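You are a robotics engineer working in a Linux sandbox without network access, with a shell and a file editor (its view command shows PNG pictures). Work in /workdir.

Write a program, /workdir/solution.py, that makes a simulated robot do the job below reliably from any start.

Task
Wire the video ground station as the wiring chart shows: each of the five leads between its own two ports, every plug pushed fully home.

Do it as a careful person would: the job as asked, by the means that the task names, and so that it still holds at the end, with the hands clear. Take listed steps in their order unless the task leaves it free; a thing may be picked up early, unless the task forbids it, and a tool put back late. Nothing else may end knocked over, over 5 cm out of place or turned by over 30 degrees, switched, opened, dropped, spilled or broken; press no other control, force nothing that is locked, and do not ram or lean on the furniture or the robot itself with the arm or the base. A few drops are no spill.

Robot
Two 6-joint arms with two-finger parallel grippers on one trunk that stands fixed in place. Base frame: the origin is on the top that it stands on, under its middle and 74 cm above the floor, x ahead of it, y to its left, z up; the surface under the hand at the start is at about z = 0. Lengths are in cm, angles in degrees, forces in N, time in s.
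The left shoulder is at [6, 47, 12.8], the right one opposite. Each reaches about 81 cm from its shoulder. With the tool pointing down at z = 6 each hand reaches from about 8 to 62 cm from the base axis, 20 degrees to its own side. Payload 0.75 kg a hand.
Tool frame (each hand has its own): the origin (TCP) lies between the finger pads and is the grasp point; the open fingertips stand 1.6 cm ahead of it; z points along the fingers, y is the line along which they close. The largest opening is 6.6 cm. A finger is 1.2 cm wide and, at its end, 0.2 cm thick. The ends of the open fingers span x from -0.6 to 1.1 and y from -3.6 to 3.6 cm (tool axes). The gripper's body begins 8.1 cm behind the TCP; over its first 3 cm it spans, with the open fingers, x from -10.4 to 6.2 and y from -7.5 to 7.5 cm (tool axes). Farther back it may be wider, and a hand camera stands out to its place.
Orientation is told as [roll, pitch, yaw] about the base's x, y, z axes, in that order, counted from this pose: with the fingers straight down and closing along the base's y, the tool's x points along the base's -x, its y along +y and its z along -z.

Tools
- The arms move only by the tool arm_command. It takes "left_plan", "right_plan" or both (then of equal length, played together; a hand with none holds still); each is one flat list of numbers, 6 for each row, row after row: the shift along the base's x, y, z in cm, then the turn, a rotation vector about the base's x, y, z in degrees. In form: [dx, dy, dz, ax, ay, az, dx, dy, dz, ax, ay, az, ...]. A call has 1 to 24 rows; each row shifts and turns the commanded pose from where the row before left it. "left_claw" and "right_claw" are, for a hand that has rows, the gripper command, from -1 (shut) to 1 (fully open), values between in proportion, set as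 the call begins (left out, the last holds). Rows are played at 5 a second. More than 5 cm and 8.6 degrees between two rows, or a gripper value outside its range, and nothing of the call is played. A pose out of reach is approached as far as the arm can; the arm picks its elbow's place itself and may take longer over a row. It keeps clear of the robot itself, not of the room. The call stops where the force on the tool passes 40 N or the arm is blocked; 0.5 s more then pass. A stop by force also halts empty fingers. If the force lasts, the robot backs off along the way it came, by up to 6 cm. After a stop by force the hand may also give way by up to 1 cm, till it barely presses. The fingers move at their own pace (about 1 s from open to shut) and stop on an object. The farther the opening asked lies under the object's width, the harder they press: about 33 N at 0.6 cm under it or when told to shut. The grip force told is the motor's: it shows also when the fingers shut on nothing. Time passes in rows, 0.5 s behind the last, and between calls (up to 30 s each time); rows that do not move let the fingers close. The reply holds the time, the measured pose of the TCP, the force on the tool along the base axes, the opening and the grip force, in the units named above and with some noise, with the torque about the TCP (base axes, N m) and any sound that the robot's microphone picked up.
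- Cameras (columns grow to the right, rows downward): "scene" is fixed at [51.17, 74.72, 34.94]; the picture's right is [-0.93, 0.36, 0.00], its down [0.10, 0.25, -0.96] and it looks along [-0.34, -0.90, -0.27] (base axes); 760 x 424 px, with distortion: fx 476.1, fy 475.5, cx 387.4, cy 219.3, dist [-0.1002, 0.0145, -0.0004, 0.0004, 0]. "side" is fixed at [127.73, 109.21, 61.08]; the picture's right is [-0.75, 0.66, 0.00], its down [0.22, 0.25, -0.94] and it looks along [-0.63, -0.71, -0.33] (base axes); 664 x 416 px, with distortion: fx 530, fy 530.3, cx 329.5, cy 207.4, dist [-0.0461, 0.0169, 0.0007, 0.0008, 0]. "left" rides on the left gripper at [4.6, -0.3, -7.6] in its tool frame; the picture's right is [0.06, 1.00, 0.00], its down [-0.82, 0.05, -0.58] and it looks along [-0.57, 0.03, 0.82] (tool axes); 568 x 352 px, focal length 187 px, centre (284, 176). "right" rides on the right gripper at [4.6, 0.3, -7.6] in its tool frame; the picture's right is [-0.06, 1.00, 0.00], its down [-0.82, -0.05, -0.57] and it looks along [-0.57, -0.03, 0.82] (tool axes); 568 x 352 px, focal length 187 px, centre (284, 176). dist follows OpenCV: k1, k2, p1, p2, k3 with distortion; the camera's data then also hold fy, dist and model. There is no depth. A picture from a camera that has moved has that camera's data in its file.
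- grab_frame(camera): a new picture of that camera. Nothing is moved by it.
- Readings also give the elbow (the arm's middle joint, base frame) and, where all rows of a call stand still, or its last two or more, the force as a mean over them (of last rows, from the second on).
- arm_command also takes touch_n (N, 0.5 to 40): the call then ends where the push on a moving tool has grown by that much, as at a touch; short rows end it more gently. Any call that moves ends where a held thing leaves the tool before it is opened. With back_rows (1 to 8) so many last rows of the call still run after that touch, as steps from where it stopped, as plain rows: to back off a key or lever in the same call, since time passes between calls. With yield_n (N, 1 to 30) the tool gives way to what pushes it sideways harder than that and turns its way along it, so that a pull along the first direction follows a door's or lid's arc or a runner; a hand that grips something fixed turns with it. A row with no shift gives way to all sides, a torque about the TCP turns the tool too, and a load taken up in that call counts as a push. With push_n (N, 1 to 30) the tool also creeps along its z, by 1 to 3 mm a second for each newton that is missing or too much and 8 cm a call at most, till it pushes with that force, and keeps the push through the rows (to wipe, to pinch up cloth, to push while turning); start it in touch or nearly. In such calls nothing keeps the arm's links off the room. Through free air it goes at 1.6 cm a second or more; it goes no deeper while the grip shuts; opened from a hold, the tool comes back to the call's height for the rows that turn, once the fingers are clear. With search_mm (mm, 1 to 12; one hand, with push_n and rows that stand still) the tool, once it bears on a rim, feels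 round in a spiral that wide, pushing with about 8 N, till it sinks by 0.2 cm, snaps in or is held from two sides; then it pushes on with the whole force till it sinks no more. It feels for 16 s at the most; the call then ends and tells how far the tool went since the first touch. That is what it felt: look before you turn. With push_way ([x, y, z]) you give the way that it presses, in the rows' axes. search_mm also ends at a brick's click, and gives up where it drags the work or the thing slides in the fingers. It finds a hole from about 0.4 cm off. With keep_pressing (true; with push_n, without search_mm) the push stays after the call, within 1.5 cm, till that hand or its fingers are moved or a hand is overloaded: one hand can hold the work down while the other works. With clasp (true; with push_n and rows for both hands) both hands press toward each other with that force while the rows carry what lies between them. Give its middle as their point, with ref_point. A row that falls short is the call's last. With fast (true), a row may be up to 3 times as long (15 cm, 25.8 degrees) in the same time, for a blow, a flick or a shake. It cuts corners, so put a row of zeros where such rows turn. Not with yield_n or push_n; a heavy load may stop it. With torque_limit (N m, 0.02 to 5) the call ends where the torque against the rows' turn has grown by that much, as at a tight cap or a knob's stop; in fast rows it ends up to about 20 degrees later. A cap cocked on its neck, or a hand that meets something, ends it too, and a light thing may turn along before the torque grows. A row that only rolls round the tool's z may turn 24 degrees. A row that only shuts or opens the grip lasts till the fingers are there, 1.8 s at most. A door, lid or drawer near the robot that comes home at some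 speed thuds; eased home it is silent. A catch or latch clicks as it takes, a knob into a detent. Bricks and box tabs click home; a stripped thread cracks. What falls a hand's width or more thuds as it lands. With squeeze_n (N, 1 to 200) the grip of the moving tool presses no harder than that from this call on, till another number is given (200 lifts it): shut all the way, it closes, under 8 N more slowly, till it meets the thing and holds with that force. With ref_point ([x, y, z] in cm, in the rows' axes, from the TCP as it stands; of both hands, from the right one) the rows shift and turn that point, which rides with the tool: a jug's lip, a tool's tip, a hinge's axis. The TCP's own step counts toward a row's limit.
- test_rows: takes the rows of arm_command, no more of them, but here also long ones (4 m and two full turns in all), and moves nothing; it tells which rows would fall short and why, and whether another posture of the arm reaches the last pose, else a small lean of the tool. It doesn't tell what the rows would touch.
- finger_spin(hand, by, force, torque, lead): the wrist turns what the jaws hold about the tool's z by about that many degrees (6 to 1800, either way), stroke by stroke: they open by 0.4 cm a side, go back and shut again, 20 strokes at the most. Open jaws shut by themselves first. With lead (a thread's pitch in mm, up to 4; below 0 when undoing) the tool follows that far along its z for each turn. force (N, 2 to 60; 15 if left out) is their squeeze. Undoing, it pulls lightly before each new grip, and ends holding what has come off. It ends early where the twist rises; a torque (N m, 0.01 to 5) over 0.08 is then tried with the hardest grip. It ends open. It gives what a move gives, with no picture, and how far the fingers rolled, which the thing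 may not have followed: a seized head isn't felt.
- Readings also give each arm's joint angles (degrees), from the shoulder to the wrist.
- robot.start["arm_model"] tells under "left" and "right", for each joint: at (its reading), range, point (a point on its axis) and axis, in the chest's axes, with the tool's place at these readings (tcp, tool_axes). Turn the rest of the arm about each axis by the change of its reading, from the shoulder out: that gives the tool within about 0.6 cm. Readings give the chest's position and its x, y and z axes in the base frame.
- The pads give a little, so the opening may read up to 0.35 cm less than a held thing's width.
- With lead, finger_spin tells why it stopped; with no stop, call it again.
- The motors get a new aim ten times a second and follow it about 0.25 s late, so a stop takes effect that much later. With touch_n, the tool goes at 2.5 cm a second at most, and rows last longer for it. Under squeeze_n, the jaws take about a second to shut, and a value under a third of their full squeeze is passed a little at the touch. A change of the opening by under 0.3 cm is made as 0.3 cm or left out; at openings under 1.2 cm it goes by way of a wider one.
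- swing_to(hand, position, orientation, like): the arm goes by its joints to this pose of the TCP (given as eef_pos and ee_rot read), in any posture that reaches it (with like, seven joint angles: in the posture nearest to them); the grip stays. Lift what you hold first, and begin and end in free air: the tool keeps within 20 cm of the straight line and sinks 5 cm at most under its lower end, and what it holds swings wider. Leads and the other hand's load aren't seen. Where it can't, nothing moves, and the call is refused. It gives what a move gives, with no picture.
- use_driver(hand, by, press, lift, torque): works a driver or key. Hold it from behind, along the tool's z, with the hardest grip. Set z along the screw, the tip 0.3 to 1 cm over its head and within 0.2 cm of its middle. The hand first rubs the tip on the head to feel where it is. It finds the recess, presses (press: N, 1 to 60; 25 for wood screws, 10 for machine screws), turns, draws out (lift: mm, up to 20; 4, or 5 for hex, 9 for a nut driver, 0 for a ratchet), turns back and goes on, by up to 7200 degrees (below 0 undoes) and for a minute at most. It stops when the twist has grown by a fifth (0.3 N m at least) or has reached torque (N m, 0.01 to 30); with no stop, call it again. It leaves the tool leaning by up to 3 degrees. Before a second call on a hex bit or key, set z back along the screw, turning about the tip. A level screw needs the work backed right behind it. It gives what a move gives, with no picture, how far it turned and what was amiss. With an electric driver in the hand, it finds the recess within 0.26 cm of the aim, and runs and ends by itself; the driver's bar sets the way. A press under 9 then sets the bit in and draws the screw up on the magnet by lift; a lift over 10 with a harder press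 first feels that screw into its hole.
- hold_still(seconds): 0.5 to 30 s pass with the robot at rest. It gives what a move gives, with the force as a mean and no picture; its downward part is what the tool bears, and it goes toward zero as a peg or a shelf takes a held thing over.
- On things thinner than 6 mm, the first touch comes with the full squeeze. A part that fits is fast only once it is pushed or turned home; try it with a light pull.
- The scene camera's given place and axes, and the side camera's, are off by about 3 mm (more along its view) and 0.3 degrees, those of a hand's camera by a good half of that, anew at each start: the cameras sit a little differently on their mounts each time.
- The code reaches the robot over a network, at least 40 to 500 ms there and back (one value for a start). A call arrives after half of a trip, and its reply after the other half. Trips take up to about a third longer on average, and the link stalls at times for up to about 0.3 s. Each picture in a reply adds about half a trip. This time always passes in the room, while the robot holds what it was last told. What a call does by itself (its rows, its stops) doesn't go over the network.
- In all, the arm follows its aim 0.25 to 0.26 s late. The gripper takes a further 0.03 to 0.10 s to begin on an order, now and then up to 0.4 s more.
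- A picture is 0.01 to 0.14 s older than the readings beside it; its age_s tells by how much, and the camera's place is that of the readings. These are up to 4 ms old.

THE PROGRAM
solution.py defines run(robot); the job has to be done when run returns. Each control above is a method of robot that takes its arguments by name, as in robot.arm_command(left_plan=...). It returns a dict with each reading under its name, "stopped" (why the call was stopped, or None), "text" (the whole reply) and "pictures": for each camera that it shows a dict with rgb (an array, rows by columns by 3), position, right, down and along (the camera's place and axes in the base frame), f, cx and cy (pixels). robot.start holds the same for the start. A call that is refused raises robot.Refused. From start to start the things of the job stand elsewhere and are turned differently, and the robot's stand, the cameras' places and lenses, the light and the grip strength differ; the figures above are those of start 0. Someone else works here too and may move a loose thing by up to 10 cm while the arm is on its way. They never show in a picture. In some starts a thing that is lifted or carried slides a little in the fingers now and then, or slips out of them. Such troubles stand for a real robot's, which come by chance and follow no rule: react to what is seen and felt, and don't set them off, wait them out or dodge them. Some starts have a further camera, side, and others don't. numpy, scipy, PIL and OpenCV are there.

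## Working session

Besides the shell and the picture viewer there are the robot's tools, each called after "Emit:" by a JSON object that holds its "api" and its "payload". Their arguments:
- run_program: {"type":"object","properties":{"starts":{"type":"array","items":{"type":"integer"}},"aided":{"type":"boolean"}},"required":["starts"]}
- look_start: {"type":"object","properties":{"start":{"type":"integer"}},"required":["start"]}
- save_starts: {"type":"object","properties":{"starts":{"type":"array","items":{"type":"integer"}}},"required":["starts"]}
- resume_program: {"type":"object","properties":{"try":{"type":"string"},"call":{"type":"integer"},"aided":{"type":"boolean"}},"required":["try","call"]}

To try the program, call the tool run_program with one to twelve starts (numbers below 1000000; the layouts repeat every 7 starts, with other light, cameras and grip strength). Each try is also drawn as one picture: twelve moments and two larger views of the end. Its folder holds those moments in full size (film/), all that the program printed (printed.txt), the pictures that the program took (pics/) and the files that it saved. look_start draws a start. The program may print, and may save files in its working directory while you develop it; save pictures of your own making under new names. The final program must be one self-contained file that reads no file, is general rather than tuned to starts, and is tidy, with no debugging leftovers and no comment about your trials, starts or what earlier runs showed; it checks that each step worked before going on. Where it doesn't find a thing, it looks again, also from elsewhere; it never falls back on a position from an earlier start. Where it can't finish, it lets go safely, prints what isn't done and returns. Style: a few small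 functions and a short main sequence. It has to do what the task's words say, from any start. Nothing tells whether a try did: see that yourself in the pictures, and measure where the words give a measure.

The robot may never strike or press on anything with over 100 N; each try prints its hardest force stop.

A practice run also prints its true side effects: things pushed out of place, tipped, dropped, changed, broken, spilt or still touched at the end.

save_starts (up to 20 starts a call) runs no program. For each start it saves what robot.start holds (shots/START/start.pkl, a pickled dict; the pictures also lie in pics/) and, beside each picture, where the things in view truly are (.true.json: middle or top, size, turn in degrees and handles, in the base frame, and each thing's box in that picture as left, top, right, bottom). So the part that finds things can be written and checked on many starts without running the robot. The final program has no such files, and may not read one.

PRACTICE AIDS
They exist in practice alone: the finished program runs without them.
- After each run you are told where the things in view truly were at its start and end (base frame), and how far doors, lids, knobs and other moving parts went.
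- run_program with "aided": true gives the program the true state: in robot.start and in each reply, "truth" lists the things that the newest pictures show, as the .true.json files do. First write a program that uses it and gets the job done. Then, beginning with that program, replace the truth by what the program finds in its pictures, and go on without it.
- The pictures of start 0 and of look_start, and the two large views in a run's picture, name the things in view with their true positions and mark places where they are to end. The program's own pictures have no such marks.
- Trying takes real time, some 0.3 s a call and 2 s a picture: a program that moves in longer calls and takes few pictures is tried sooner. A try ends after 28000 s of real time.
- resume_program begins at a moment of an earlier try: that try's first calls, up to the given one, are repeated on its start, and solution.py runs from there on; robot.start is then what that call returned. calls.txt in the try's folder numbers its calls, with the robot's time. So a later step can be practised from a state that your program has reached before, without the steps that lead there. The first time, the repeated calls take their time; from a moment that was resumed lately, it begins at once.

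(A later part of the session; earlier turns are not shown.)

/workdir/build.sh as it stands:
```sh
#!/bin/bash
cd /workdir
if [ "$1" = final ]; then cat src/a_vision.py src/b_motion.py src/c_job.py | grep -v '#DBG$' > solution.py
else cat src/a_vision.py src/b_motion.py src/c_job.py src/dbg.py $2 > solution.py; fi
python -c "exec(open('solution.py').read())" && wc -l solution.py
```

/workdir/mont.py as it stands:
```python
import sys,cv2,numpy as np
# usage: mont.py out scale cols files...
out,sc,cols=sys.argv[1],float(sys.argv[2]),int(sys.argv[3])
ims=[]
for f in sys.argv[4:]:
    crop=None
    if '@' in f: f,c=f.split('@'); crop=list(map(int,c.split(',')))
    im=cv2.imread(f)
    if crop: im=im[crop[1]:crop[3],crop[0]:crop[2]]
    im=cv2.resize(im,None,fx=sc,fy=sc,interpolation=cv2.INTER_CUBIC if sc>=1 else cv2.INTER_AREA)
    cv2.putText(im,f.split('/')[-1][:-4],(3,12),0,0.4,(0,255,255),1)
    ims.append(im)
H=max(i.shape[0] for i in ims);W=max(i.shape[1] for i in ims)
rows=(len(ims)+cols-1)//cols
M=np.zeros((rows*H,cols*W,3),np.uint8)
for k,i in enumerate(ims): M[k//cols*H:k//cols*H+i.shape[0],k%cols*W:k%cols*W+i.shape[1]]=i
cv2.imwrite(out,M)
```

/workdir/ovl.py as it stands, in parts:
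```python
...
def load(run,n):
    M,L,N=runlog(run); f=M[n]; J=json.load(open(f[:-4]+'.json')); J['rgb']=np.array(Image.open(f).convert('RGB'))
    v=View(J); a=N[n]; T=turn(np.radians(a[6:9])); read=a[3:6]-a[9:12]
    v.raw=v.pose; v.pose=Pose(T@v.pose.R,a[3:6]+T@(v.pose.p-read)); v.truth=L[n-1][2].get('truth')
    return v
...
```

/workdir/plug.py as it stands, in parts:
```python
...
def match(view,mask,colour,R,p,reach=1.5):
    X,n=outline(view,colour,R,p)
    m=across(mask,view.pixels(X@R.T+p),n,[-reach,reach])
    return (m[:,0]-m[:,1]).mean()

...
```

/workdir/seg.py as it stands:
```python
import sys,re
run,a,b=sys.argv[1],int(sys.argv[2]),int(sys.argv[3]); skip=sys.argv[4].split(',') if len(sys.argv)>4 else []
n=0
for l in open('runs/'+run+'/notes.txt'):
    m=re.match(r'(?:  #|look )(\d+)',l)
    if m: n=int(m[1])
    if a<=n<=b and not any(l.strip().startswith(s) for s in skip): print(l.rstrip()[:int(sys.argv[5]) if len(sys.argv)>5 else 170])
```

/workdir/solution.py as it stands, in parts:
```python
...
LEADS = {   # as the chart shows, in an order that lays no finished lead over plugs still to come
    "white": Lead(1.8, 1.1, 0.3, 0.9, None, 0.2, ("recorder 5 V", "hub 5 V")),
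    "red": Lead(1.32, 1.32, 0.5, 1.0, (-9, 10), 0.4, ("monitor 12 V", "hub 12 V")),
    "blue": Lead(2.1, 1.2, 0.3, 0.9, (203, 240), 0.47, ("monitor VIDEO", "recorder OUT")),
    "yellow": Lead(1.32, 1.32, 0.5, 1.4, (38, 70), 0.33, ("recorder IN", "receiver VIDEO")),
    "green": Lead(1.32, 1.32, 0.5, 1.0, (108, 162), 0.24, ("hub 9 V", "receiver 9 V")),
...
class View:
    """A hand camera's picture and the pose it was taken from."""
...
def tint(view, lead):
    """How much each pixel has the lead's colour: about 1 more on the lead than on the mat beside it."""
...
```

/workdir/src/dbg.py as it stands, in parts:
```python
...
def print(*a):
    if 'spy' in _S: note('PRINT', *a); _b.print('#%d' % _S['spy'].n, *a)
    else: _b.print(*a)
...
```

Emit:
{"api": "run_program", "payload": {"starts": [7001,7002,7003,7004,7005,7006,7007,81234,81235,81236,81237,81238]}}

```text
start 7001: the program ran to its end; ended at 735 s after 607 calls; force stops 0; side effects: none; picture: runs/031_start7001/film.png
truly, at the start (base frame, cm): blue lead middle [32.2, -22.7, 0.4]; blue plug middle [22.5, -29.2, 0.6], turned 109.0 degrees; blue plug middle [21.7, -22.9, 0.6], turned 111.0 degrees; red lead middle [29.5, -14.7, 0.3]; red plug middle [19.9, -18.1, 0.7], turned 90.0 degrees; red plug middle [17.7, -12.7, 0.6], turned 94.0 degrees; white lead middle [30.7, -2.3, 0.2]; white plug middle [20.8, -7.3, 0.5], turned 100.0 degrees; white plug middle [19.7, -1.2, 0.5], turned 100.0 degrees; yellow lead middle [30.4, 13.5, 0.3]; yellow plug middle [20.5, 8.5, 0.6], turned 106.0 degrees; yellow plug middle [18.8, 14.4, 0.6], turned 106.0 degrees; green lead middle [36.6, 22.4, 0.2]; green plug middle [26.6, 17.4, 0.6], turned 100.0 degrees; green plug middle [25.5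, 23.5, 0.6], turned 100.0 degrees
truly, at the end (base frame, cm): blue lead middle [24.2, -17.1, 2.1]; blue plug middle [14.0, -23.9, 3.6], turned 90.0 degrees; blue plug middle [14.0, -12.1, 3.6], turned 90.0 degrees; red lead middle [22.8, -8.2, 2.0]; red plug middle [13.9, -18.9, 3.5], turned 92.0 degrees; red plug middle [13.9, 1.2, 3.6], turned 90.0 degrees; white lead middle [24.3, -1.1, 1.7]; white plug middle [14.0, -7.7, 3.6], turned 90.0 degrees; white plug middle [14.0, 5.4, 3.6], turned 90.0 degrees; yellow lead middle [23.9, 4.9, 2.0]; yellow plug middle [13.7, -3.6, 3.6], turned 90.0 degrees; yellow plug middle [13.7, 14.5, 3.6], turned 90.0 degrees; green lead middle [24.3, 16.1, 1.8]; green plug middle [13.9, 9.6, 3.6], turned 90.0 degrees; green plug middle [13.9, 22.9, 3.6], turned 90.0 degrees
blue lead, monitor VIDEO: the fingers did not close on the plug alone
red lead, monitor 12 V: the fingers did not close on the plug alone
All five leads are wired.

start 7002: the program ran to its end; ended at 886 s after 652 calls; force stops 0; side effects: none; picture: runs/031_start7002/film.png
truly, at the start (base frame, cm): blue lead middle [34.3, -25.0, 0.4]; blue plug middle [26.4, -31.1, 0.6], turned 107.0 degrees; blue plug middle [22.1, -25.6, 0.6], turned 99.0 degrees; red lead middle [33.8, -21.8, 0.3]; red plug middle [22.9, -19.3, 0.6], turned 61.0 degrees; red plug middle [26.0, -13.9, 0.6], turned 60.0 degrees; white lead middle [31.6, 1.0, 0.2]; white plug middle [21.7, -4.1, 0.5], turned 101.0 degrees; white plug middle [20.5, 2.0, 0.5], turned 101.0 degrees; yellow lead middle [29.2, 14.7, 0.3]; yellow plug middle [19.0, 9.7, 0.6], turned 100.0 degrees; yellow plug middle [17.9, 15.8, 0.6], turned 100.0 degrees; green lead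 middle [30.0, 33.0, 0.3]; green plug middle [22.1, 25.2, 0.6], turned 118.0 degrees; green plug middle [19.1, 30.7, 0.6], turned 118.0 degrees
truly, at the end (base frame, cm): blue lead middle [24.3, -17.4, 1.8]; blue plug middle [14.0, -23.9, 3.6], turned 90.0 degrees; blue plug middle [14.0, -12.1, 3.6], turned 90.0 degrees; red lead middle [23.7, -9.0, 2.0]; red plug middle [13.9, -18.9, 3.6], turned 90.0 degrees; red plug middle [13.9, 1.2, 3.6], turned 90.0 degrees; white lead middle [24.3, -1.2, 1.7]; white plug middle [14.0, -7.7, 3.6], turned 90.0 degrees; white plug middle [14.0, 5.4, 3.6], turned 90.0 degrees; yellow lead middle [23.9, 5.3, 1.9]; yellow plug middle [13.7, -3.6, 3.6], turned 90.0 degrees; yellow plug middle [13.7, 14.5, 3.6], turned 90.0 degrees; green lead middle [24.3, 16.1, 1.8]; green plug middle [13.9, 9.6, 3.6], turned 90.0 degrees; green plug middle [13.9, 22.9, 3.6], turned 90.0 degrees
blue lead, monitor VIDEO: the plug is not where it was seen
blue lead, monitor VIDEO: the plug does not go in
All five leads are wired.

start 7003: the program ran to its end; ended at 711 s after 451 calls; force stops 0; side effects: none; picture: runs/031_start7003/film.png
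truly, at the start (base frame, cm): blue lead middle [27.0, -32.2, 0.3]; blue plug middle [16.2, -34.5, 0.6], turned 86.0 degrees; blue plug middle [16.6, -28.3, 0.6], turned 86.0 degrees; red lead middle [28.6, -11.8, 0.3]; red plug middle [19.6, -17.4, 0.6], turned 114.0 degrees; red plug middle [17.1, -11.8, 0.6], turned 114.0 degrees; white lead middle [33.9, -3.2, 0.2]; white plug middle [23.4, -7.1, 0.5], turned 94.0 degrees; white plug middle [23.0, -0.9, 0.5], turned 94.0 degrees; yellow lead middle [31.4, 8.1, 0.3]; yellow plug middle [20.1, 7.8, 0.6], turned 76.0 degrees; yellow plug middle [21.6, 13.8, 0.6], turned 76.0 degrees; green lead middle [31.3, 25.9, 0.3]; green plug middle [22.8, 18.6, 0.6], turned 114.0 degrees; green plug middle [20.2, 24.3, 0.6], turned 114.0 degrees
truly, at the end (base frame, cm): blue lead middle [24.4, -17.9, 1.9]; blue plug middle [14.0, -23.9, 3.7], turned 90.0 degrees; blue plug middle [14.0, -12.1, 3.6], turned 90.0 degrees; red lead middle [23.6, -9.6, 1.9]; red plug middle [13.9, -18.9, 3.6], turned 90.0 degrees; red plug middle [13.9, 1.2, 3.6], turned 90.0 degrees; white lead middle [24.3, -1.4, 1.6]; white plug middle [14.0, -7.7, 3.6], turned 90.0 degrees; white plug middle [14.0, 5.4, 3.5], turned 90.0 degrees; yellow lead middle [23.9, 5.3, 1.9]; yellow plug middle [13.7, -3.6, 3.6], turned 90.0 degrees; yellow plug middle [13.7, 14.5, 3.6], turned 90.0 degrees; green lead middle [24.3, 16.1, 1.8]; green plug middle [13.9, 9.6, 3.6], turned 90.0 degrees; green plug middle [13.9, 22.9, 3.6], turned 90.0 degrees
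All five leads are wired.

start 7004: the program ran to its end; ended at 721 s after 545 calls; force stops 0; side effects: none; picture: runs/031_start7004/film.png
truly, at the start (base frame, cm): blue lead middle [28.8, -26.5, 0.3]; blue plug middle [17.7, -27.3, 0.6], turned 78.0 degrees; blue plug middle [18.9, -21.3, 0.6], turned 78.0 degrees; red lead middle [35.3, -11.0, 0.3]; red plug middle [26.9, -18.3, 0.6], turned 114.0 degrees; red plug middle [24.3, -12.6, 0.6], turned 114.0 degrees; white lead middle [31.7, 2.5, 0.2]; white plug middle [24.1, -5.6, 0.5], turned 121.0 degrees; white plug middle [21.0, -0.3, 0.5], turned 121.0 degrees; yellow lead middle [34.2, 13.9, 0.3]; yellow plug middle [25.2, 6.9, 0.6], turned 112.0 degrees; yellow plug middle [22.9, 12.7, 0.6], turned 112.0 degrees; green lead middle [27.9, 26.7, 0.3]; green plug middle [16.9, 25.3, 0.6], turned 81.0 degrees; green plug middle [17.8, 31.4, 0.6], turned 81.0 degrees
truly, at the end (base frame, cm): blue lead middle [24.4, -17.9, 1.8]; blue plug middle [14.0, -23.9, 3.6], turned 90.0 degrees; blue plug middle [13.9, -12.1, 3.6], turned 90.0 degrees; red lead middle [23.7, -8.8, 1.9]; red plug middle [13.9, -18.9, 3.6], turned 90.0 degrees; red plug middle [13.9, 1.2, 3.6], turned 90.0 degrees; white lead middle [24.3, -1.0, 1.7]; white plug middle [14.0, -7.7, 3.6], turned 90.0 degrees; white plug middle [14.0, 5.4, 3.6], turned 90.0 degrees; yellow lead middle [23.9, 5.5, 2.0]; yellow plug middle [13.7, -3.6, 3.6], turned 90.0 degrees; yellow plug middle [13.7, 14.5, 3.6], turned 90.0 degrees; green lead middle [24.3, 16.2, 1.8]; green plug middle [13.9, 9.6, 3.6], turned 90.0 degrees; green plug middle [13.9, 22.9, 3.6], turned 91.0 degrees
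yellow lead, recorder IN: the plug has shifted in the fingers
All five leads are wired.

start 7005: the program ran to its end; ended at 691 s after 556 calls; force stops 0; side effects: none; picture: runs/031_start7005/film.png
truly, at the start (base frame, cm): blue lead middle [36.5, -25.1, 0.2]; blue plug middle [25.8, -28.2, 0.6], turned 90.0 degrees; blue plug middle [25.8, -22.0, 0.6], turned 90.0 degrees; red lead middle [34.7, -11.9, 0.4]; red plug middle [25.0, -17.6, 0.6], turned 108.0 degrees; red plug middle [23.7, -12.0, 0.7], turned 104.0 degrees; white lead middle [27.9, -4.7, 0.2]; white plug middle [17.0, -2.7, 0.5], turned 63.0 degrees; white plug middle [19.6, 2.9, 0.5], turned 63.0 degrees; yellow lead middle [34.3, 13.8, 0.3]; yellow plug middle [23.8, 9.4, 0.6], turned 96.0 degrees; yellow plug middle [23.1, 15.6, 0.6], turned 96.0 degrees; green lead middle [29.4, 29.6, 0.3]; green plug middle [19.0, 25.6, 0.6], turned 95.0 degrees; green plug middle [18.5, 31.8, 0.6], turned 95.0 degrees
truly, at the end (base frame, cm): blue lead middle [24.4, -17.8, 1.8]; blue plug middle [14.0, -23.9, 3.6], turned 90.0 degrees; blue plug middle [14.0, -12.1, 3.6], turned 90.0 degrees; red lead middle [23.7, -8.8, 1.9]; red plug middle [13.9, -18.9, 3.6], turned 91.0 degrees; red plug middle [13.9, 1.2, 3.6], turned 90.0 degrees; white lead middle [24.3, -1.2, 1.7]; white plug middle [14.0, -7.7, 3.6], turned 91.0 degrees; white plug middle [13.9, 5.4, 3.6], turned 90.0 degrees; yellow lead middle [23.9, 5.3, 1.9]; yellow plug middle [13.7, -3.6, 3.6], turned 90.0 degrees; yellow plug middle [13.7, 14.5, 3.6], turned 90.0 degrees; green lead middle [24.3, 16.1, 1.7]; green plug middle [13.9, 9.6, 3.5], turned 90.0 degrees; green plug middle [13.9, 22.9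, 3.6], turned 90.0 degrees
All five leads are wired.

start 7006: the program ran to its end; ended at 638 s after 493 calls; force stops 0; side effects: none; picture: runs/031_start7006/film.png
truly, at the start (base frame, cm): blue lead middle [30.1, -25.7, 0.3]; blue plug middle [19.8, -29.7, 0.6], turned 96.0 degrees; blue plug middle [19.1, -23.5, 0.6], turned 93.0 degrees; red lead middle [28.1, -16.5, 0.3]; red plug middle [17.2, -19.2, 0.6], turned 87.0 degrees; red plug middle [17.7, -13.1, 0.6], turned 87.0 degrees; white lead middle [28.0, 0.0, 0.3]; white plug middle [16.9, -3.1, 0.5], turned 91.0 degrees; white plug middle [17.8, 3.2, 0.5], turned 91.0 degrees; yellow lead middle [31.3, 8.8, 0.4]; yellow plug middle [20.1, 10.2, 0.6], turned 66.0 degrees; yellow plug middle [22.3, 15.9, 0.6], turned 67.0 degrees; green lead middle [33.2, 22.6, 0.3]; green plug middle [22.2, 21.3, 0.6], turned 80.0 degrees; green plug middle [23.2, 27.4, 0.6], turned 80.0 degrees
truly, at the end (base frame, cm): blue lead middle [24.4, -18.0, 1.9]; blue plug middle [14.0, -23.9, 3.6], turned 90.0 degrees; blue plug middle [14.0, -12.1, 3.6], turned 90.0 degrees; red lead middle [23.6, -9.1, 1.7]; red plug middle [14.0, -18.9, 3.6], turned 90.0 degrees; red plug middle [13.9, 1.2, 3.6], turned 89.0 degrees; white lead middle [22.4, -4.0, 2.1]; white plug middle [14.0, -7.7, 3.5], turned 90.0 degrees; white plug middle [14.0, 5.4, 3.6], turned 90.0 degrees; yellow lead middle [23.7, 4.2, 2.0]; yellow plug middle [13.7, -3.6, 3.6], turned 90.0 degrees; yellow plug middle [13.7, 14.5, 3.6], turned 89.0 degrees; green lead middle [24.3, 16.2, 1.8]; green plug middle [13.9, 9.6, 3.5], turned 90.0 degrees; green plug middle [13.9, 22.9, 3.7], turned 91.0 degrees
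All five leads are wired.

start 7007: the program ran to its end; ended at 757 s after 613 calls; force stops 0; side effects: none; picture: runs/031_start7007/film.png
truly, at the start (base frame, cm): blue lead middle [30.3, -34.7, 0.3]; blue plug middle [19.2, -34.2, 0.6], turned 71.0 degrees; blue plug middle [21.2, -28.3, 0.6], turned 71.0 degrees; red lead middle [41.6, -6.5, -0.1]; red plug middle [30.6, -8.9, 0.7], turned 85.0 degrees; red plug middle [31.5, -0.6, 1.0], turned 74.0 degrees; white lead middle [33.2, -4.2, 0.2]; white plug middle [22.2, -4.8, 0.5], turned 78.0 degrees; white plug middle [23.4, 1.2, 0.5], turned 75.0 degrees; yellow lead middle [31.0, 12.8, 0.3]; yellow plug middle [20.1, 9.4, 0.6], turned 92.0 degrees; yellow plug middle [20.0, 15.6, 0.6], turned 92.0 degrees; green lead middle [38.6, 25.2, 0.2]; green plug middle [29.5, 18.8, 0.6], turned 109.0 degrees; green plug middle [27.5, 24.7, 0.6], turned 109.0 degrees
truly, at the end (base frame, cm): blue lead middle [24.4, -17.9, 1.8]; blue plug middle [14.0, -23.9, 3.6], turned 90.0 degrees; blue plug middle [14.0, -12.1, 3.6], turned 90.0 degrees; red lead middle [23.7, -8.9, 1.9]; red plug middle [13.9, -18.9, 3.6], turned 90.0 degrees; red plug middle [13.9, 1.2, 3.6], turned 90.0 degrees; white lead middle [24.3, -1.0, 1.6]; white plug middle [14.0, -7.7, 3.6], turned 90.0 degrees; white plug middle [14.0, 5.4, 3.5], turned 90.0 degrees; yellow lead middle [23.9, 5.3, 1.9]; yellow plug middle [13.7, -3.6, 3.6], turned 90.0 degrees; yellow plug middle [13.7, 14.5, 3.6], turned 90.0 degrees; green lead middle [24.3, 16.1, 1.7]; green plug middle [13.9, 9.6, 3.6], turned 90.0 degrees; green plug middle [13.9, 22.9, 3.6], turned 90.0 degrees
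All five leads are wired.

start 81234: the program ran to its end; ended at 689 s after 537 calls; force stops 0; side effects: none; picture: runs/031_start81234/film.png
truly, at the start (base frame, cm): blue lead middle [30.1, -25.7, 0.3]; blue plug middle [19.8, -29.7, 0.6], turned 96.0 degrees; blue plug middle [19.1, -23.5, 0.6], turned 93.0 degrees; red lead middle [28.1, -16.5, 0.3]; red plug middle [17.2, -19.3, 0.6], turned 87.0 degrees; red plug middle [17.6, -13.1, 0.6], turned 87.0 degrees; white lead middle [28.0, 0.0, 0.3]; white plug middle [16.9, -3.1, 0.5], turned 91.0 degrees; white plug middle [17.8, 3.2, 0.5], turned 91.0 degrees; yellow lead middle [31.3, 8.8, 0.4]; yellow plug middle [20.1, 10.2, 0.6], turned 66.0 degrees; yellow plug middle [22.3, 15.9, 0.6], turned 67.0 degrees; green lead middle [33.3, 22.6, 0.3]; green plug middle [22.2, 21.3, 0.6], turned 80.0 degrees; green plug middle [23.2, 27.4, 0.6], turned 80.0 degrees
truly, at the end (base frame, cm): blue lead middle [24.4, -18.0, 1.8]; blue plug middle [13.9, -23.9, 3.6], turned 90.0 degrees; blue plug middle [14.0, -12.1, 3.6], turned 90.0 degrees; red lead middle [23.6, -9.0, 1.7]; red plug middle [13.9, -18.9, 3.6], turned 90.0 degrees; red plug middle [13.9, 1.2, 3.6], turned 90.0 degrees; white lead middle [22.6, -3.9, 2.1]; white plug middle [14.0, -7.7, 3.6], turned 90.0 degrees; white plug middle [14.0, 5.4, 3.6], turned 90.0 degrees; yellow lead middle [23.8, 4.3, 2.1]; yellow plug middle [13.7, -3.6, 3.6], turned 90.0 degrees; yellow plug middle [13.7, 14.5, 3.6], turned 89.0 degrees; green lead middle [24.3, 16.1, 1.8]; green plug middle [13.9, 9.6, 3.6], turned 89.0 degrees; green plug middle [13.9, 22.9, 3.6], turned 91.0 degrees
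All five leads are wired.

start 81235: the program ran to its end; ended at 802 s after 587 calls; force stops 0; side effects: none; picture: runs/031_start81235/film.png
truly, at the start (base frame, cm): blue lead middle [30.3, -34.7, 0.3]; blue plug middle [19.2, -34.2, 0.6], turned 71.0 degrees; blue plug middle [21.2, -28.3, 0.6], turned 71.0 degrees; red lead middle [41.6, -6.5, -0.1]; red plug middle [30.6, -8.9, 0.7], turned 85.0 degrees; red plug middle [31.5, -0.6, 1.0], turned 74.0 degrees; white lead middle [33.2, -4.2, 0.2]; white plug middle [22.2, -4.8, 0.5], turned 78.0 degrees; white plug middle [23.4, 1.2, 0.5], turned 75.0 degrees; yellow lead middle [31.0, 12.8, 0.3]; yellow plug middle [20.1, 9.4, 0.6], turned 92.0 degrees; yellow plug middle [20.0, 15.6, 0.6], turned 92.0 degrees; green lead middle [38.6, 25.2, 0.2]; green plug middle [29.5, 18.8, 0.6], turned 109.0 degrees; green plug middle [27.5, 24.7, 0.6], turned 109.0 degrees
truly, at the end (base frame, cm): blue lead middle [24.4, -17.9, 1.8]; blue plug middle [14.0, -23.9, 3.6], turned 90.0 degrees; blue plug middle [14.0, -12.1, 3.6], turned 90.0 degrees; red lead middle [23.7, -9.0, 1.9]; red plug middle [13.9, -18.9, 3.6], turned 90.0 degrees; red plug middle [13.9, 1.2, 3.5], turned 89.0 degrees; white lead middle [24.3, -1.2, 1.6]; white plug middle [14.0, -7.7, 3.6], turned 90.0 degrees; white plug middle [14.0, 5.4, 3.6], turned 90.0 degrees; yellow lead middle [23.9, 5.3, 1.9]; yellow plug middle [13.7, -3.6, 3.6], turned 90.0 degrees; yellow plug middle [13.7, 14.5, 3.6], turned 90.0 degrees; green lead middle [24.3, 16.1, 1.8]; green plug middle [13.9, 9.6, 3.6], turned 90.0 degrees; green plug middle [13.9, 22.9, 3.6], turned 90.0 degrees
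All five leads are wired.

start 81236: the program ran to its end; ended at 810 s after 499 calls; force stops 0; side effects: none; picture: runs/031_start81236/film.png
truly, at the start (base frame, cm): blue lead middle [32.2, -22.7, 0.4]; blue plug middle [22.5, -29.2, 0.6], turned 109.0 degrees; blue plug middle [21.7, -22.9, 0.6], turned 111.0 degrees; red lead middle [29.5, -14.7, 0.3]; red plug middle [19.9, -18.1, 0.7], turned 90.0 degrees; red plug middle [17.7, -12.7, 0.6], turned 94.0 degrees; white lead middle [30.7, -2.3, 0.2]; white plug middle [20.8, -7.3, 0.5], turned 100.0 degrees; white plug middle [19.7, -1.2, 0.5], turned 100.0 degrees; yellow lead middle [30.4, 13.5, 0.3]; yellow plug middle [20.5, 8.5, 0.6], turned 106.0 degrees; yellow plug middle [18.8, 14.4, 0.6], turned 106.0 degrees; green lead middle [36.6, 22.4, 0.2]; green plug middle [26.6, 17.4, 0.6], turned 100.0 degrees; green plug middle [25.5, 23.5, 0.6], turned 100.0 degrees
truly, at the end (base frame, cm): blue lead middle [23.9, -16.2, 1.9]; blue plug middle [13.9, -23.9, 3.6], turned 90.0 degrees; blue plug middle [14.0, -12.1, 3.6], turned 90.0 degrees; red lead middle [22.9, -7.6, 1.8]; red plug middle [14.0, -18.8, 3.6], turned 92.0 degrees; red plug middle [13.9, 1.2, 3.6], turned 89.0 degrees; white lead middle [24.3, -1.0, 1.7]; white plug middle [14.0, -7.7, 3.6], turned 90.0 degrees; white plug middle [14.0, 5.4, 3.6], turned 90.0 degrees; yellow lead middle [23.9, 4.8, 2.0]; yellow plug middle [13.7, -3.6, 3.6], turned 90.0 degrees; yellow plug middle [13.7, 14.5, 3.6], turned 90.0 degrees; green lead middle [24.3, 16.0, 1.7]; green plug middle [14.0, 9.6, 3.5], turned 90.0 degrees; green plug middle [13.9, 22.9, 3.6], turned 90.0 degrees
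All five leads are wired.

start 81237: the program ran to its end; ended at 876 s after 571 calls; force stops 0; side effects: none; picture: runs/031_start81237/film.png
truly, at the start (base frame, cm): blue lead middle [34.3, -25.0, 0.4]; blue plug middle [26.4, -31.1, 0.6], turned 107.0 degrees; blue plug middle [22.1, -25.6, 0.6], turned 99.0 degrees; red lead middle [33.8, -21.8, 0.3]; red plug middle [22.9, -19.3, 0.6], turned 61.0 degrees; red plug middle [26.0, -13.9, 0.6], turned 60.0 degrees; white lead middle [31.6, 1.0, 0.2]; white plug middle [21.7, -4.1, 0.5], turned 101.0 degrees; white plug middle [20.5, 2.0, 0.5], turned 101.0 degrees; yellow lead middle [29.2, 14.7, 0.3]; yellow plug middle [19.0, 9.7, 0.6], turned 100.0 degrees; yellow plug middle [17.9, 15.8, 0.6], turned 100.0 degrees; green lead middle [30.0, 33.0, 0.3]; green plug middle [22.1, 25.2, 0.6], turned 118.0 degrees; green plug middle [19.1, 30.7, 0.6], turned 118.0 degrees
truly, at the end (base frame, cm): blue lead middle [24.3, -17.4, 1.8]; blue plug middle [14.0, -23.9, 3.6], turned 90.0 degrees; blue plug middle [14.0, -12.1, 3.6], turned 90.0 degrees; red lead middle [23.7, -8.9, 2.0]; red plug middle [13.9, -18.9, 3.6], turned 91.0 degrees; red plug middle [13.9, 1.2, 3.6], turned 90.0 degrees; white lead middle [24.3, -1.3, 1.6]; white plug middle [14.0, -7.7, 3.6], turned 90.0 degrees; white plug middle [14.0, 5.4, 3.5], turned 90.0 degrees; yellow lead middle [23.9, 5.3, 1.9]; yellow plug middle [13.7, -3.6, 3.6], turned 90.0 degrees; yellow plug middle [13.7, 14.5, 3.6], turned 90.0 degrees; green lead middle [24.3, 16.1, 1.8]; green plug middle [13.9, 9.6, 3.6], turned 90.0 degrees; green plug middle [13.9, 22.9, 3.6], turned 90.0 degrees
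All five leads are wired.

start 81238: the program ran to its end; ended at 841 s after 654 calls; force stops 0; side effects: none; picture: runs/031_start81238/film.png
truly, at the start (base frame, cm): blue lead middle [27.0, -32.2, 0.3]; blue plug middle [16.2, -34.5, 0.6], turned 86.0 degrees; blue plug middle [16.6, -28.3, 0.6], turned 86.0 degrees; red lead middle [28.6, -11.8, 0.3]; red plug middle [19.6, -17.4, 0.6], turned 114.0 degrees; red plug middle [17.1, -11.8, 0.6], turned 114.0 degrees; white lead middle [33.9, -3.2, 0.2]; white plug middle [23.4, -7.1, 0.5], turned 94.0 degrees; white plug middle [23.0, -0.9, 0.5], turned 94.0 degrees; yellow lead middle [31.4, 8.1, 0.3]; yellow plug middle [20.1, 7.7, 0.6], turned 76.0 degrees; yellow plug middle [21.6, 13.8, 0.6], turned 76.0 degrees; green lead middle [31.3, 25.8, 0.3]; green plug middle [22.8, 18.6, 0.6], turned 114.0 degrees; green plug middle [20.3, 24.3, 0.6], turned 114.0 degrees
truly, at the end (base frame, cm): blue lead middle [24.4, -17.9, 1.9]; blue plug middle [14.0, -23.9, 3.7], turned 90.0 degrees; blue plug middle [14.0, -12.1, 3.6], turned 90.0 degrees; red lead middle [23.6, -9.6, 1.9]; red plug middle [13.9, -18.9, 3.6], turned 90.0 degrees; red plug middle [13.9, 1.2, 3.6], turned 89.0 degrees; white lead middle [24.3, -1.4, 1.6]; white plug middle [14.0, -7.7, 3.6], turned 90.0 degrees; white plug middle [14.0, 5.4, 3.6], turned 90.0 degrees; yellow lead middle [23.9, 5.3, 1.9]; yellow plug middle [13.7, -3.6, 3.6], turned 90.0 degrees; yellow plug middle [13.7, 14.5, 3.6], turned 90.0 degrees; green lead middle [24.3, 16.1, 1.8]; green plug middle [13.9, 9.6, 3.6], turned 90.0 degrees; green plug middle [13.9, 22.9, 3.6], turned 90.0 degrees
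white lead, hub 5 V: the plug is not where it was seen
white lead, hub 5 V: the plug is not where it was seen
white lead, hub 5 V: the plug is not where it was seen
white lead, hub 5 V: the plug is not where it was seen
white lead, hub 5 V: the plug is not where it was seen
white lead, hub 5 V: the plug is not where it was seen
All five leads are wired.
```

```bash
cd /workdir; ls runs/031_start81238/pics/*.png | wc -l; head -c 600 runs/031_start81238/calls.txt; python - <<'E'
import json,glob,numpy as np
for run,lo,hi in (('031_start81238',16,52),):
    fs=sorted(glob.glob(f'runs/{run}/pics/*.json'),key=lambda f:int(f.split('/')[-1].split('_')[0]))
    fs=[f for f in fs if not f.split('/')[-1].startswith('000')]
    print(' '.join('%s:%s'%(f.split('/')[-1][:-5].replace('_left','L').replace('_right','R'),','.join('%.0f'%v for v in json.load(open(f))['position'])) for f in fs[lo:hi+30]))
E
```

```text
156
1 3.4 s swing_to
2 6.9 s swing_to
3 10.1 s arm_command
4 10.2 s grab_frame
5 12.9 s arm_command
6 13.1 s grab_frame
7 15.2 s arm_command
8 15.3 s grab_frame
9 17.4 s arm_command
10 17.5 s grab_frame
11 19.6 s arm_command
12 19.7 s grab_frame
13 21.8 s arm_command
14 21.9 s grab_frame
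15 28.5 s arm_command
16 31.8 s arm_command
17 31.9 s grab_frame
18 34.6 s arm_command
19 34.7 s grab_frame
20 36.8 s arm_command
21 36.9 s grab_frame
22 39.0 s arm_command
23 39.1 s grab_frame
24 41.2 s arm_command
25 41.3 s grab_frame
26 43.4 s arm_command
27 43.6 s grab_frame
28 50.1 s arm_command
29 52.8 s arm049R:28,0,18 053L:29,0,13 057L:30,-1,9 060L:30,-1,8 071L:30,-0,6 076L:22,5,12 079L:23,6,14 082L:27,-0,18 085L:29,-1,13 089L:30,-0,9 091L:30,-0,8 103L:30,-0,6 108L:22,5,13 110L:24,6,14 113L:27,-0,18 117R:30,-7,12 122R:31,-6,9 124R:31,-6,8 131R:31,-6,6 133R:26,-7,9 138R:23,-7,9 157R:24,-8,9 161R:23,-7,9 180R:23,-7,13 183R:28,-0,18 187L:27,-1,12 191L:28,-2,10 193L:28,-3,8 204L:28,-2,6 208L:22,5,12 210L:23,6,14 214L:27,0,18 216L:27,-1,13 220L:28,-2,9 222L:28,-2,8 232L:28,-2,6 236L:22,5,12 238L:24,6,14 241L:27,-0,18 244L:28,-0,13 248L:28,-2,9 250L:28,-3,8 262L:28,-2,6 266L:22,5,12 268L:23,6,14 271L:27,0,18 273L:28,0,13 278L:28,-2,9 280L:28,-2,8 290L:28,-2,6 295L:23,5,12 297L:23,6,14 300L:27,-0,18 302L:28,0,13 306L:28,-2,9 308L:28,-2,8 319L:28,-2,6 321L:25,5,9 328L:23,5,9 346L:23,6,9 349L:23,5,9 362L:22,5,13 365R:28,-15,17 367R:24,-10,12 371R:26,-8,9 373R:24,-8,7
```

```bash
cd /workdir && P=runs/031_start81238/pics; python mont.py v/a.png 1.3 4 $P/053_left.png@150,20,420,200 $P/060_left.png@150,20,420,200 $P/071_left.png@150,20,420,200 $P/103_left.png@150,20,420,200 $P/204_left.png@150,20,420,200 $P/232_left.png@150,20,420,200 $P/290_left.png@150,20,420,200 $P/319_left.png@150,20,420,200
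```

```text
(no output)
```

View /workdir/v/a.png

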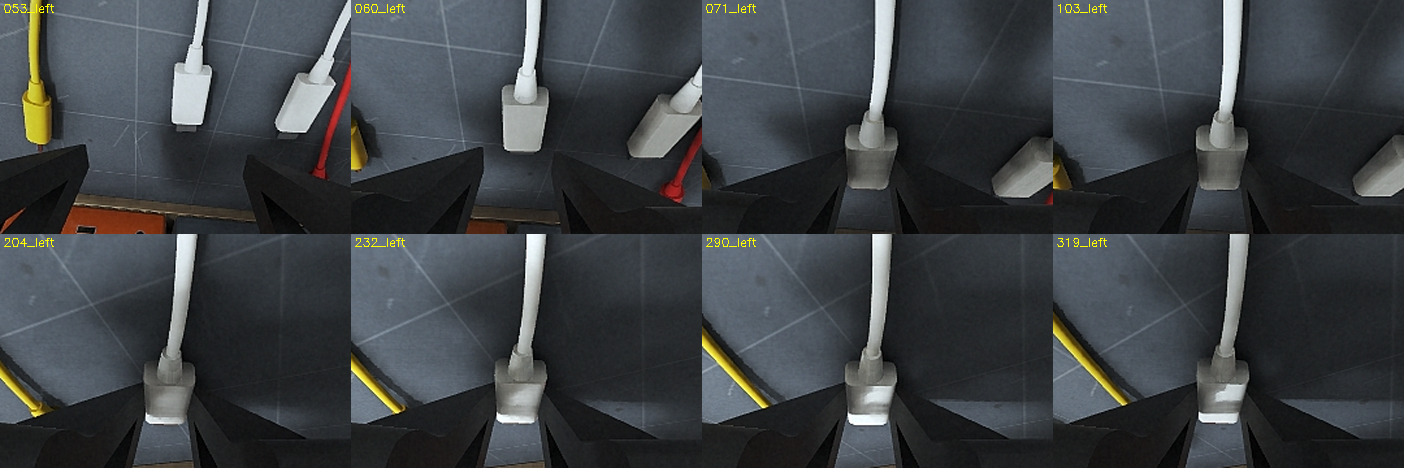

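```bash
cd /workdir && cat > wt.py <<'E'
import json,sys,numpy as np,cv2
from PIL import Image
exec(open('solution.py').read())
np.set_printoptions(precision=2,suppress=True)
def load(f):
    d=json.load(open(f[:-4]+'.json')); d['rgb']=np.array(Image.open(f).convert('RGB')); return View(d)
if __name__=='__main__':
  rows=[]
  for n in ('060','071','204','319'):
    v=load(f'runs/031_start81238/pics/{n}_left.png')
    h,p,val=cv2.split(cv2.cvtColor(cv2.GaussianBlur(v.rgb,(0,0),0.6)/v.grey,cv2.COLOR_RGB2HSV))
    m=tint(v,LEADS['white'])
    print(n,'grey',v.grey, 'plug rgb',v.rgb[135,280],'hue %.0f purity %.2f value %.2f tint %.2f'%(h[135,280],p[135,280],val[135,280],m[135,280]))
    c=lambda a:cv2.resize(a[70:190,230:330],None,fx=2,fy=2,interpolation=cv2.INTER_NEAREST)
    rows.append(np.hstack([c(np.clip(m*60+150,0,255)),c(np.clip(p*500,0,255))]))
  Image.fromarray(np.hstack(rows).astype(np.uint8)).save('v/a.png')
E
python wt.py
```

```text
060 grey [ 84.28  93.2  103.04] plug rgb [186. 190. 188.] hue 34 purity 0.17 value 1.98 tint 1.01
071 grey [75.12 83.32 91.92] plug rgb [110. 112. 106.] hue 37 purity 0.21 value 1.41 tint 0.47
204 grey [58.8  64.52 70.08] plug rgb [84. 85. 81.] hue 34 purity 0.19 value 1.47 tint 0.54
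319 grey [46.36 50.72 54.76] plug rgb [117. 119. 116.] hue 34 purity 0.16 value 2.49 tint 1.38
```

View /workdir/v/a.png

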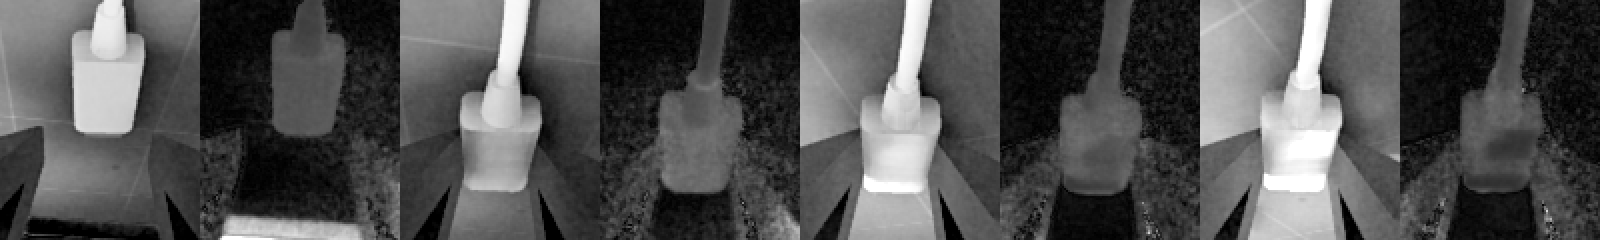

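```bash
cd /workdir && ./build.sh dev
```

```text
1006 solution.py
```

Emit:
{"api": "run_program", "payload": {"starts": [81238,7001,7002], "aided": true}}

```text
start 81238: the program ran to its end; ended at 730 s after 574 calls; force stops 0; side effects: none; picture: runs/032_start81238/film.png
truly, at the start (base frame, cm): blue lead middle [27.0, -32.2, 0.3]; blue plug middle [16.2, -34.5, 0.6], turned 86.0 degrees; blue plug middle [16.6, -28.3, 0.6], turned 86.0 degrees; red lead middle [28.6, -11.8, 0.3]; red plug middle [19.6, -17.4, 0.6], turned 114.0 degrees; red plug middle [17.1, -11.8, 0.6], turned 114.0 degrees; white lead middle [33.9, -3.2, 0.2]; white plug middle [23.4, -7.1, 0.5], turned 94.0 degrees; white plug middle [23.0, -0.9, 0.5], turned 94.0 degrees; yellow lead middle [31.4, 8.1, 0.3]; yellow plug middle [20.1, 7.7, 0.6], turned 76.0 degrees; yellow plug middle [21.6, 13.8, 0.6], turned 76.0 degrees; green lead middle [31.3, 25.8, 0.3]; green plug middle [22.8, 18.6, 0.6], turned 114.0 degrees; green plug middle [20.3, 24.3, 0.6], turned 114.0 degrees
truly, at the end (base frame, cm): blue lead middle [24.4, -17.9, 1.8]; blue plug middle [14.0, -23.9, 3.6], turned 90.0 degrees; blue plug middle [14.0, -12.1, 3.6], turned 90.0 degrees; red lead middle [23.6, -9.6, 1.9]; red plug middle [13.9, -18.9, 3.6], turned 90.0 degrees; red plug middle [13.9, 1.2, 3.6], turned 89.0 degrees; white lead middle [24.3, -1.4, 1.6]; white plug middle [14.0, -7.7, 3.6], turned 90.0 degrees; white plug middle [14.0, 5.4, 3.6], turned 90.0 degrees; yellow lead middle [23.9, 5.3, 1.9]; yellow plug middle [13.7, -3.6, 3.6], turned 90.0 degrees; yellow plug middle [13.7, 14.5, 3.6], turned 90.0 degrees; green lead middle [24.3, 16.1, 1.7]; green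 plug middle [13.9, 9.6, 3.6], turned 90.0 degrees; green plug middle [13.9, 22.9, 3.6], turned 90.0 degrees
#60 white lead, hub 5 V: the plug is not where it was seen
#88 white lead, hub 5 V: the plug is not where it was seen
#161 white lead, hub 5 V: the plug is not where it was seen
#189 white lead, hub 5 V: the plug is not where it was seen
#574 All five leads are wired.

start 7001: the program ran to its end; ended at 616 s after 497 calls; force stops 0; side effects: none; picture: runs/032_start7001/film.png
truly, at the start (base frame, cm): blue lead middle [32.2, -22.7, 0.4]; blue plug middle [22.5, -29.2, 0.6], turned 109.0 degrees; blue plug middle [21.7, -22.9, 0.6], turned 111.0 degrees; red lead middle [29.5, -14.7, 0.3]; red plug middle [19.9, -18.1, 0.7], turned 90.0 degrees; red plug middle [17.7, -12.7, 0.6], turned 94.0 degrees; white lead middle [30.7, -2.3, 0.2]; white plug middle [20.8, -7.3, 0.5], turned 100.0 degrees; white plug middle [19.7, -1.2, 0.5], turned 100.0 degrees; yellow lead middle [30.4, 13.5, 0.3]; yellow plug middle [20.5, 8.5, 0.6], turned 106.0 degrees; yellow plug middle [18.8, 14.4, 0.6], turned 106.0 degrees; green lead middle [36.6, 22.4, 0.2]; green plug middle [26.6, 17.4, 0.6], turned 100.0 degrees; green plug middle [25.5, 23.5, 0.6], turned 100.0 degrees
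truly, at the end (base frame, cm): blue lead middle [23.9, -16.3, 2.0]; blue plug middle [13.9, -23.9, 3.6], turned 90.0 degrees; blue plug middle [14.0, -12.1, 3.6], turned 90.0 degrees; red lead middle [22.9, -7.7, 1.8]; red plug middle [13.9, -18.9, 3.6], turned 91.0 degrees; red plug middle [13.9, 1.2, 3.6], turned 90.0 degrees; white lead middle [24.3, -1.0, 1.7]; white plug middle [14.0, -7.7, 3.6], turned 90.0 degrees; white plug middle [14.0, 5.4, 3.6], turned 90.0 degrees; yellow lead middle [23.9, 4.8, 2.0]; yellow plug middle [13.7, -3.6, 3.6], turned 90.0 degrees; yellow plug middle [13.7, 14.5, 3.6], turned 90.0 degrees; green lead middle [24.3, 16.1, 1.8]; green plug middle [13.9, 9.6, 3.6], turned 90.0 degrees; green plug middle [13.9, 22.9, 3.6], turned 90.0 degrees
#497 All five leads are wired.

start 7002: the program ran to its end; ended at 808 s after 593 calls; force stops 0; side effects: none; picture: runs/032_start7002/film.png
truly, at the start (base frame, cm): blue lead middle [34.3, -25.0, 0.4]; blue plug middle [26.4, -31.1, 0.6], turned 107.0 degrees; blue plug middle [22.1, -25.6, 0.6], turned 99.0 degrees; red lead middle [33.8, -21.8, 0.3]; red plug middle [22.9, -19.3, 0.6], turned 61.0 degrees; red plug middle [26.0, -13.9, 0.6], turned 60.0 degrees; white lead middle [31.6, 1.0, 0.2]; white plug middle [21.7, -4.1, 0.5], turned 101.0 degrees; white plug middle [20.5, 2.0, 0.5], turned 101.0 degrees; yellow lead middle [29.2, 14.7, 0.3]; yellow plug middle [19.0, 9.7, 0.6], turned 100.0 degrees; yellow plug middle [17.9, 15.8, 0.6], turned 100.0 degrees; green lead middle [30.0, 33.0, 0.3]; green plug middle [22.1, 25.2, 0.6], turned 118.0 degrees; green plug middle [19.1, 30.7, 0.6], turned 118.0 degrees
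truly, at the end (base frame, cm): blue lead middle [24.3, -18.0, 1.8]; blue plug middle [14.0, -23.9, 3.6], turned 90.0 degrees; blue plug middle [14.0, -12.1, 3.6], turned 90.0 degrees; red lead middle [23.7, -8.9, 2.0]; red plug middle [13.9, -18.9, 3.6], turned 90.0 degrees; red plug middle [13.9, 1.2, 3.6], turned 90.0 degrees; white lead middle [24.3, -1.3, 1.6]; white plug middle [14.0, -7.7, 3.6], turned 90.0 degrees; white plug middle [14.0, 5.4, 3.5], turned 90.0 degrees; yellow lead middle [23.9, 5.3, 1.9]; yellow plug middle [13.7, -3.6, 3.6], turned 90.0 degrees; yellow plug middle [13.7, 14.5, 3.6], turned 90.0 degrees; green lead middle [24.3, 16.2, 1.8]; green plug middle [13.9, 9.6, 3.6], turned 90.0 degrees; green plug middle [13.9, 22.9, 3.6], turned 90.0 degrees
#236 blue lead, recorder OUT: the plug is not where it was seen
#593 All five leads are wired.
```

```bash
cd /workdir && python seg.py 032_start81238 38 222 'cand,test,at_port,#,miss,lean,find_tip,HOLD,look' 130 | sed 's/  */ /g' | grep -B2 -E '^(PRINT|held)' | grep -v '^--' | head -20; echo; python seg.py 032_start7002 212 236 'cand,test,at_port,#,miss,lean,find_tip,HOLD,look' 130 | sed 's/  */ /g'; python - <<'E'
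import glob,re,numpy as np,collections
S=collections.defaultdict(list)
for f in sorted(glob.glob('runs/02[4-9]*/notes.txt')+glob.glob('runs/03*/notes.txt')):
    col=None;prev=''
    for l in open(f):
        if l.startswith(('JOB','ROOM','SHUFFLE')): col=l.split()[1]
        if l.startswith('bottom'): prev='b'
        if l.startswith(('JOB','ROOM','SHUFFLE')): prev=''
        if l.startswith('refit'):
            S[col,prev].append((float(l.split()[1]),f.split('/')[1])); prev=''
for k,v in sorted(S.items()):
    a=np.array([x[0] for x in v]); print(k,len(a),np.percentile(a,[0,1,5,50]).round(2),[(m,r[2:3]+r[9:]) for m,r in sorted(v)[:7] if m<0.5])
E
```

```text
bottom [ 0.01 -0.04 -0.08 -0.19 0.36 0.19]
refit 0.17 [22.77 -0.75 0.57] hd 180.1 pitch -1.0 TRUE d=[ 0.09 -0.44 0.07] yaw 183.0 pitch 0
PRINT white lead, hub 5 V: the plug is not where it was seen
bottom [ 0.04 -0.01 -0.04 -0.51 -0.2 0.24]
refit 0.21 [22.76 -0.37 0.58] hd 179.3 pitch -1.0 TRUE d=[ 0.08 -0.45 0.08] yaw 182.0 pitch 0
PRINT white lead, hub 5 V: the plug is not where it was seen
bottom [ 0.11 -0.14 0.33 -0.13 0.24 -0.37]
refit 0.87 [23.13 -6.84 0.58] hd 183.6 pitch 0.4 TRUE d=[ 0.05 -0.05 0.08] yaw 184.0 pitch 0
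held [23.1 -6.85 0.55] hd 183.6 pitch 0.0 TRUE d=[ 0.02 -0.05 0.05] yaw 184.0 pitch 0
bottom [-0.05 0.07 -0.04 -0. 0.32 -0.04]
refit 0.33 [20.85 1.34 0.48] hd 144.8 pitch -1.5 TRUE d=[-0.15 -0.28 -0.02] yaw 157.0 pitch 0
PRINT white lead, hub 5 V: the plug is not where it was seen
bottom [ 0.07 -0.1 -0.05 -0.51 -0.28 -0.14]
refit 0.35 [20.82 2.05 0.41] hd 142.0 pitch -3.6 TRUE d=[-0.27 -0.16 -0.2 ] yaw 154.0 pitch 0
PRINT white lead, hub 5 V: the plug is not where it was seen
bottom [ 0.04 -0.04 -0.04 -0.11 0.13 0.1 ]
refit 0.97 [21.18 2.76 0.49] hd 148.7 pitch -1.1 TRUE d=[-0.11 0.06 -0.11] yaw 149.0 pitch 0
held [21.25 2.72 0.55] hd 148.9 pitch -0.1 TRUE d=[-0.04 0.01 -0.05] yaw 149.0 pitch 0

JOB blue recorder OUT [ 16.25 -22.86 0.6 ] hd 229.1 pitch 0.1 TRUE d=[-0.35 0.02 -0.4 ] yaw 218.0 pitch 17
refit 0.98 [ 16.55 -22.91 1.02] hd 218.3 pitch 16.0 TRUE d=[-0.05 -0.04 0.03] yaw 218.0 pitch 17
refit 0.99 [ 16.68 -22.91 1.11] hd 217.2 pitch 17.2 TRUE d=[ 0.08 -0.04 0.13] yaw 218.0 pitch 17
refit 0.97 [ 16.64 -22.91 1.08] hd 217.3 pitch 17.3 TRUE d=[ 0.04 -0.05 0.09] yaw 218.0 pitch 17
bottom [-0.08 -0.01 -0.38 -0.16 0.01 -0.11]
refit 0.35 [ 16.35 -22.63 0.94] hd 183.0 pitch 26.1 TRUE d=[ 0.16 0.11 -0.24] yaw 191.0 pitch 17
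PRINT blue lead, recorder OUT: the plug is not where it was seen
('blue', '') 746 [0.69 0.73 0.83 0.97] []
('blue', 'b') 250 [0.28 0.46 0.65 0.8 ] [(0.28, '8307'), (0.35, '27002'), (0.43, '419')]
('green', '') 651 [-0.02  0.72  0.85  0.96] [(-0.02, '423'), (-0.01, '423'), (-0.01, '423'), (-0.0, '423')]
('green', 'b') 213 [0.26 0.44 0.6  0.76] [(0.26, '423'), (0.3, '7200'), (0.43, '416')]
('red', '') 839 [0.54 0.67 0.82 0.94] []
('red', 'b') 254 [0.32 0.59 0.62 0.71] [(0.32, '422')]
('white', '') 531 [0.6  0.8  0.93 1.  ] []
('white', 'b') 178 [0.17 0.3  0.67 0.92] [(0.17, '281238'), (0.21, '281238'), (0.33, '281238'), (0.35, '281238')]
('yellow', '') 690 [0.41 0.66 0.73 0.91] [(0.41, '8312')]
('yellow', 'b') 230 [0.43 0.45 0.47 0.61] [(0.43, '8311'), (0.44, '8307'), (0.45, '8309'), (0.45, '0351'), (0.46, '523'), (0.46, '529'), (0.46, '9312')]
```

```bash
cd /workdir && cat refb.py | head -40; python - <<'E'
import glob,re,numpy as np
R=[]
for f in sorted(glob.glob('runs/02[4-9]*/notes.txt')+glob.glob('runs/03*/notes.txt')):
    for l in open(f):
        if l.startswith(('JOB','ROOM','SHUFFLE')): col=l.split()[1]
        if l.startswith('refit'): m0=float(l.split()[1])
        m=re.match(r'held \[(.*?)\] hd ([\d.]+) pitch (-?[\d.]+) TRUE d=\[(.*?)\] yaw ([\d.]+) pitch (-?\d+)',l)
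        if m:
            d=np.array(m[4].split(),float); a=np.radians(float(m[5]))
            R.append((abs(-d[0]*np.sin(a)+d[1]*np.cos(a)),abs((float(m[2])-float(m[5])+180)%360-180),m0,col,f.split('/')[1]))
a=np.array([r[:2] for r in R]); print(len(R),np.percentile(a,[50,95,99,100],axis=0).round(2).tolist())
for r in sorted(R,key=lambda r:-r[0])[:6]+sorted(R,key=lambda r:-r[1])[:5]: print('%.2f %.1f %.2f %s %s'%r)
E
```

```text
# offline check of refit against truth, on every refit picture of the given runs
import sys,glob,os; exec(open('ovl.py').read().split("if __name__")[0])
from multiprocessing import Pool
def _desc(*a): return ''
_true=_desc
def cases(run):
    out=[]
    for l in open(f'runs/{run}/notes.txt'):
        if l.startswith('JOB'): col=l.split()[1]; k=0
        if l.startswith('look'): n=int(l.split()[1])
        if l.startswith('refit') and 'TRUE' in l:
            v=[float(x) for x in re.findall(r'-?\d+\.?\d*',l)]
            m,x,y,z,hd,p,dx,dy,dz,yaw,tp=v[:11]
            if m>0.5 and z-dz<2 and abs(dy)<1 and not (y>27 and run[-2:] in('23','16')): out.append((n,col,k,np.array([x-dx,y-dy,z-dz]),yaw,tp))
            k+=1
    return out
def work(run):
    R=[]; rng=np.random.default_rng(0); last=None
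    for n,col,k,p,yaw,tp in cases(run):
        v=load(run,n); lead=LEADS[col]
        g=Pose(about(Z,yaw+rng.normal()*2),np.r_[p[:2]+rng.normal(size=2)*0.1,lead.height/2]) if k==0 or last is None or np.linalg.norm(last.p-p)>0.6 else last
        try: f=refit(v,lead,g if k<3 else Pose(about(Z,wrapped(yaw-bearing(g.R[:,0])))@g.R,np.r_[p[:2]+off,g.p[2]]),k==3)
        except Trouble: R.append((run,n,col,k,None)); last=None; continue
        last=f; off=(f.p-p)[:2]
        R.append((run,n,col,k,np.r_[f.p-p,wrapped(bearing(f.R[:,0])-yaw),np.degrees(np.arcsin(-f.R[2,0]))-tp,tp,p[2]]))
    return R
if __name__=='__main__':
    runs=[os.path.basename(r) for r in sorted(glob.glob('runs/02[34]_start*'))]
    R=sum(Pool(4).map(work,runs),[]); pickle.dump(R,open('v/refb.pkl','wb'))
    print('fail',[r[:4] for r in R if r[4] is None])
    for col in LEADS:
        for ks in((0,),(1,2),(3,)):
            a=np.array([r[4] for r in R if r[2]==col and r[3] in ks and r[4] is not None]); print(col,ks,len(a),'mean',a[:,:5].mean(0),'sd',a[:,:5].std(0),'max',abs(a[:,:5]).max(0))
    for r in R:
        if r[4] is not None and r[3]>=2 and (abs(r[4][2])>0.25 or abs(r[4][4])>5 or abs(r[4][3])>5): print(r)
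1116 [[0.03, 0.4], [0.09, 1.2], [0.11, 3.24], [4.42, 179.9]]
4.42 2.0 0.75 green 024_start23
1.46 0.5 0.43 green 024_start16
0.26 0.4 0.86 blue 029_start305
0.22 5.7 0.59 yellow 028_start314
0.21 7.2 0.65 blue 029_start310
0.13 0.5 0.65 green 030_start356
0.07 179.9 0.98 white 027_start210
0.01 179.8 0.68 white 027_start210
0.07 179.1 0.92 white 027_start210
0.01 178.9 0.89 white 027_start210
0.03 178.3 0.54 white 027_start210
```

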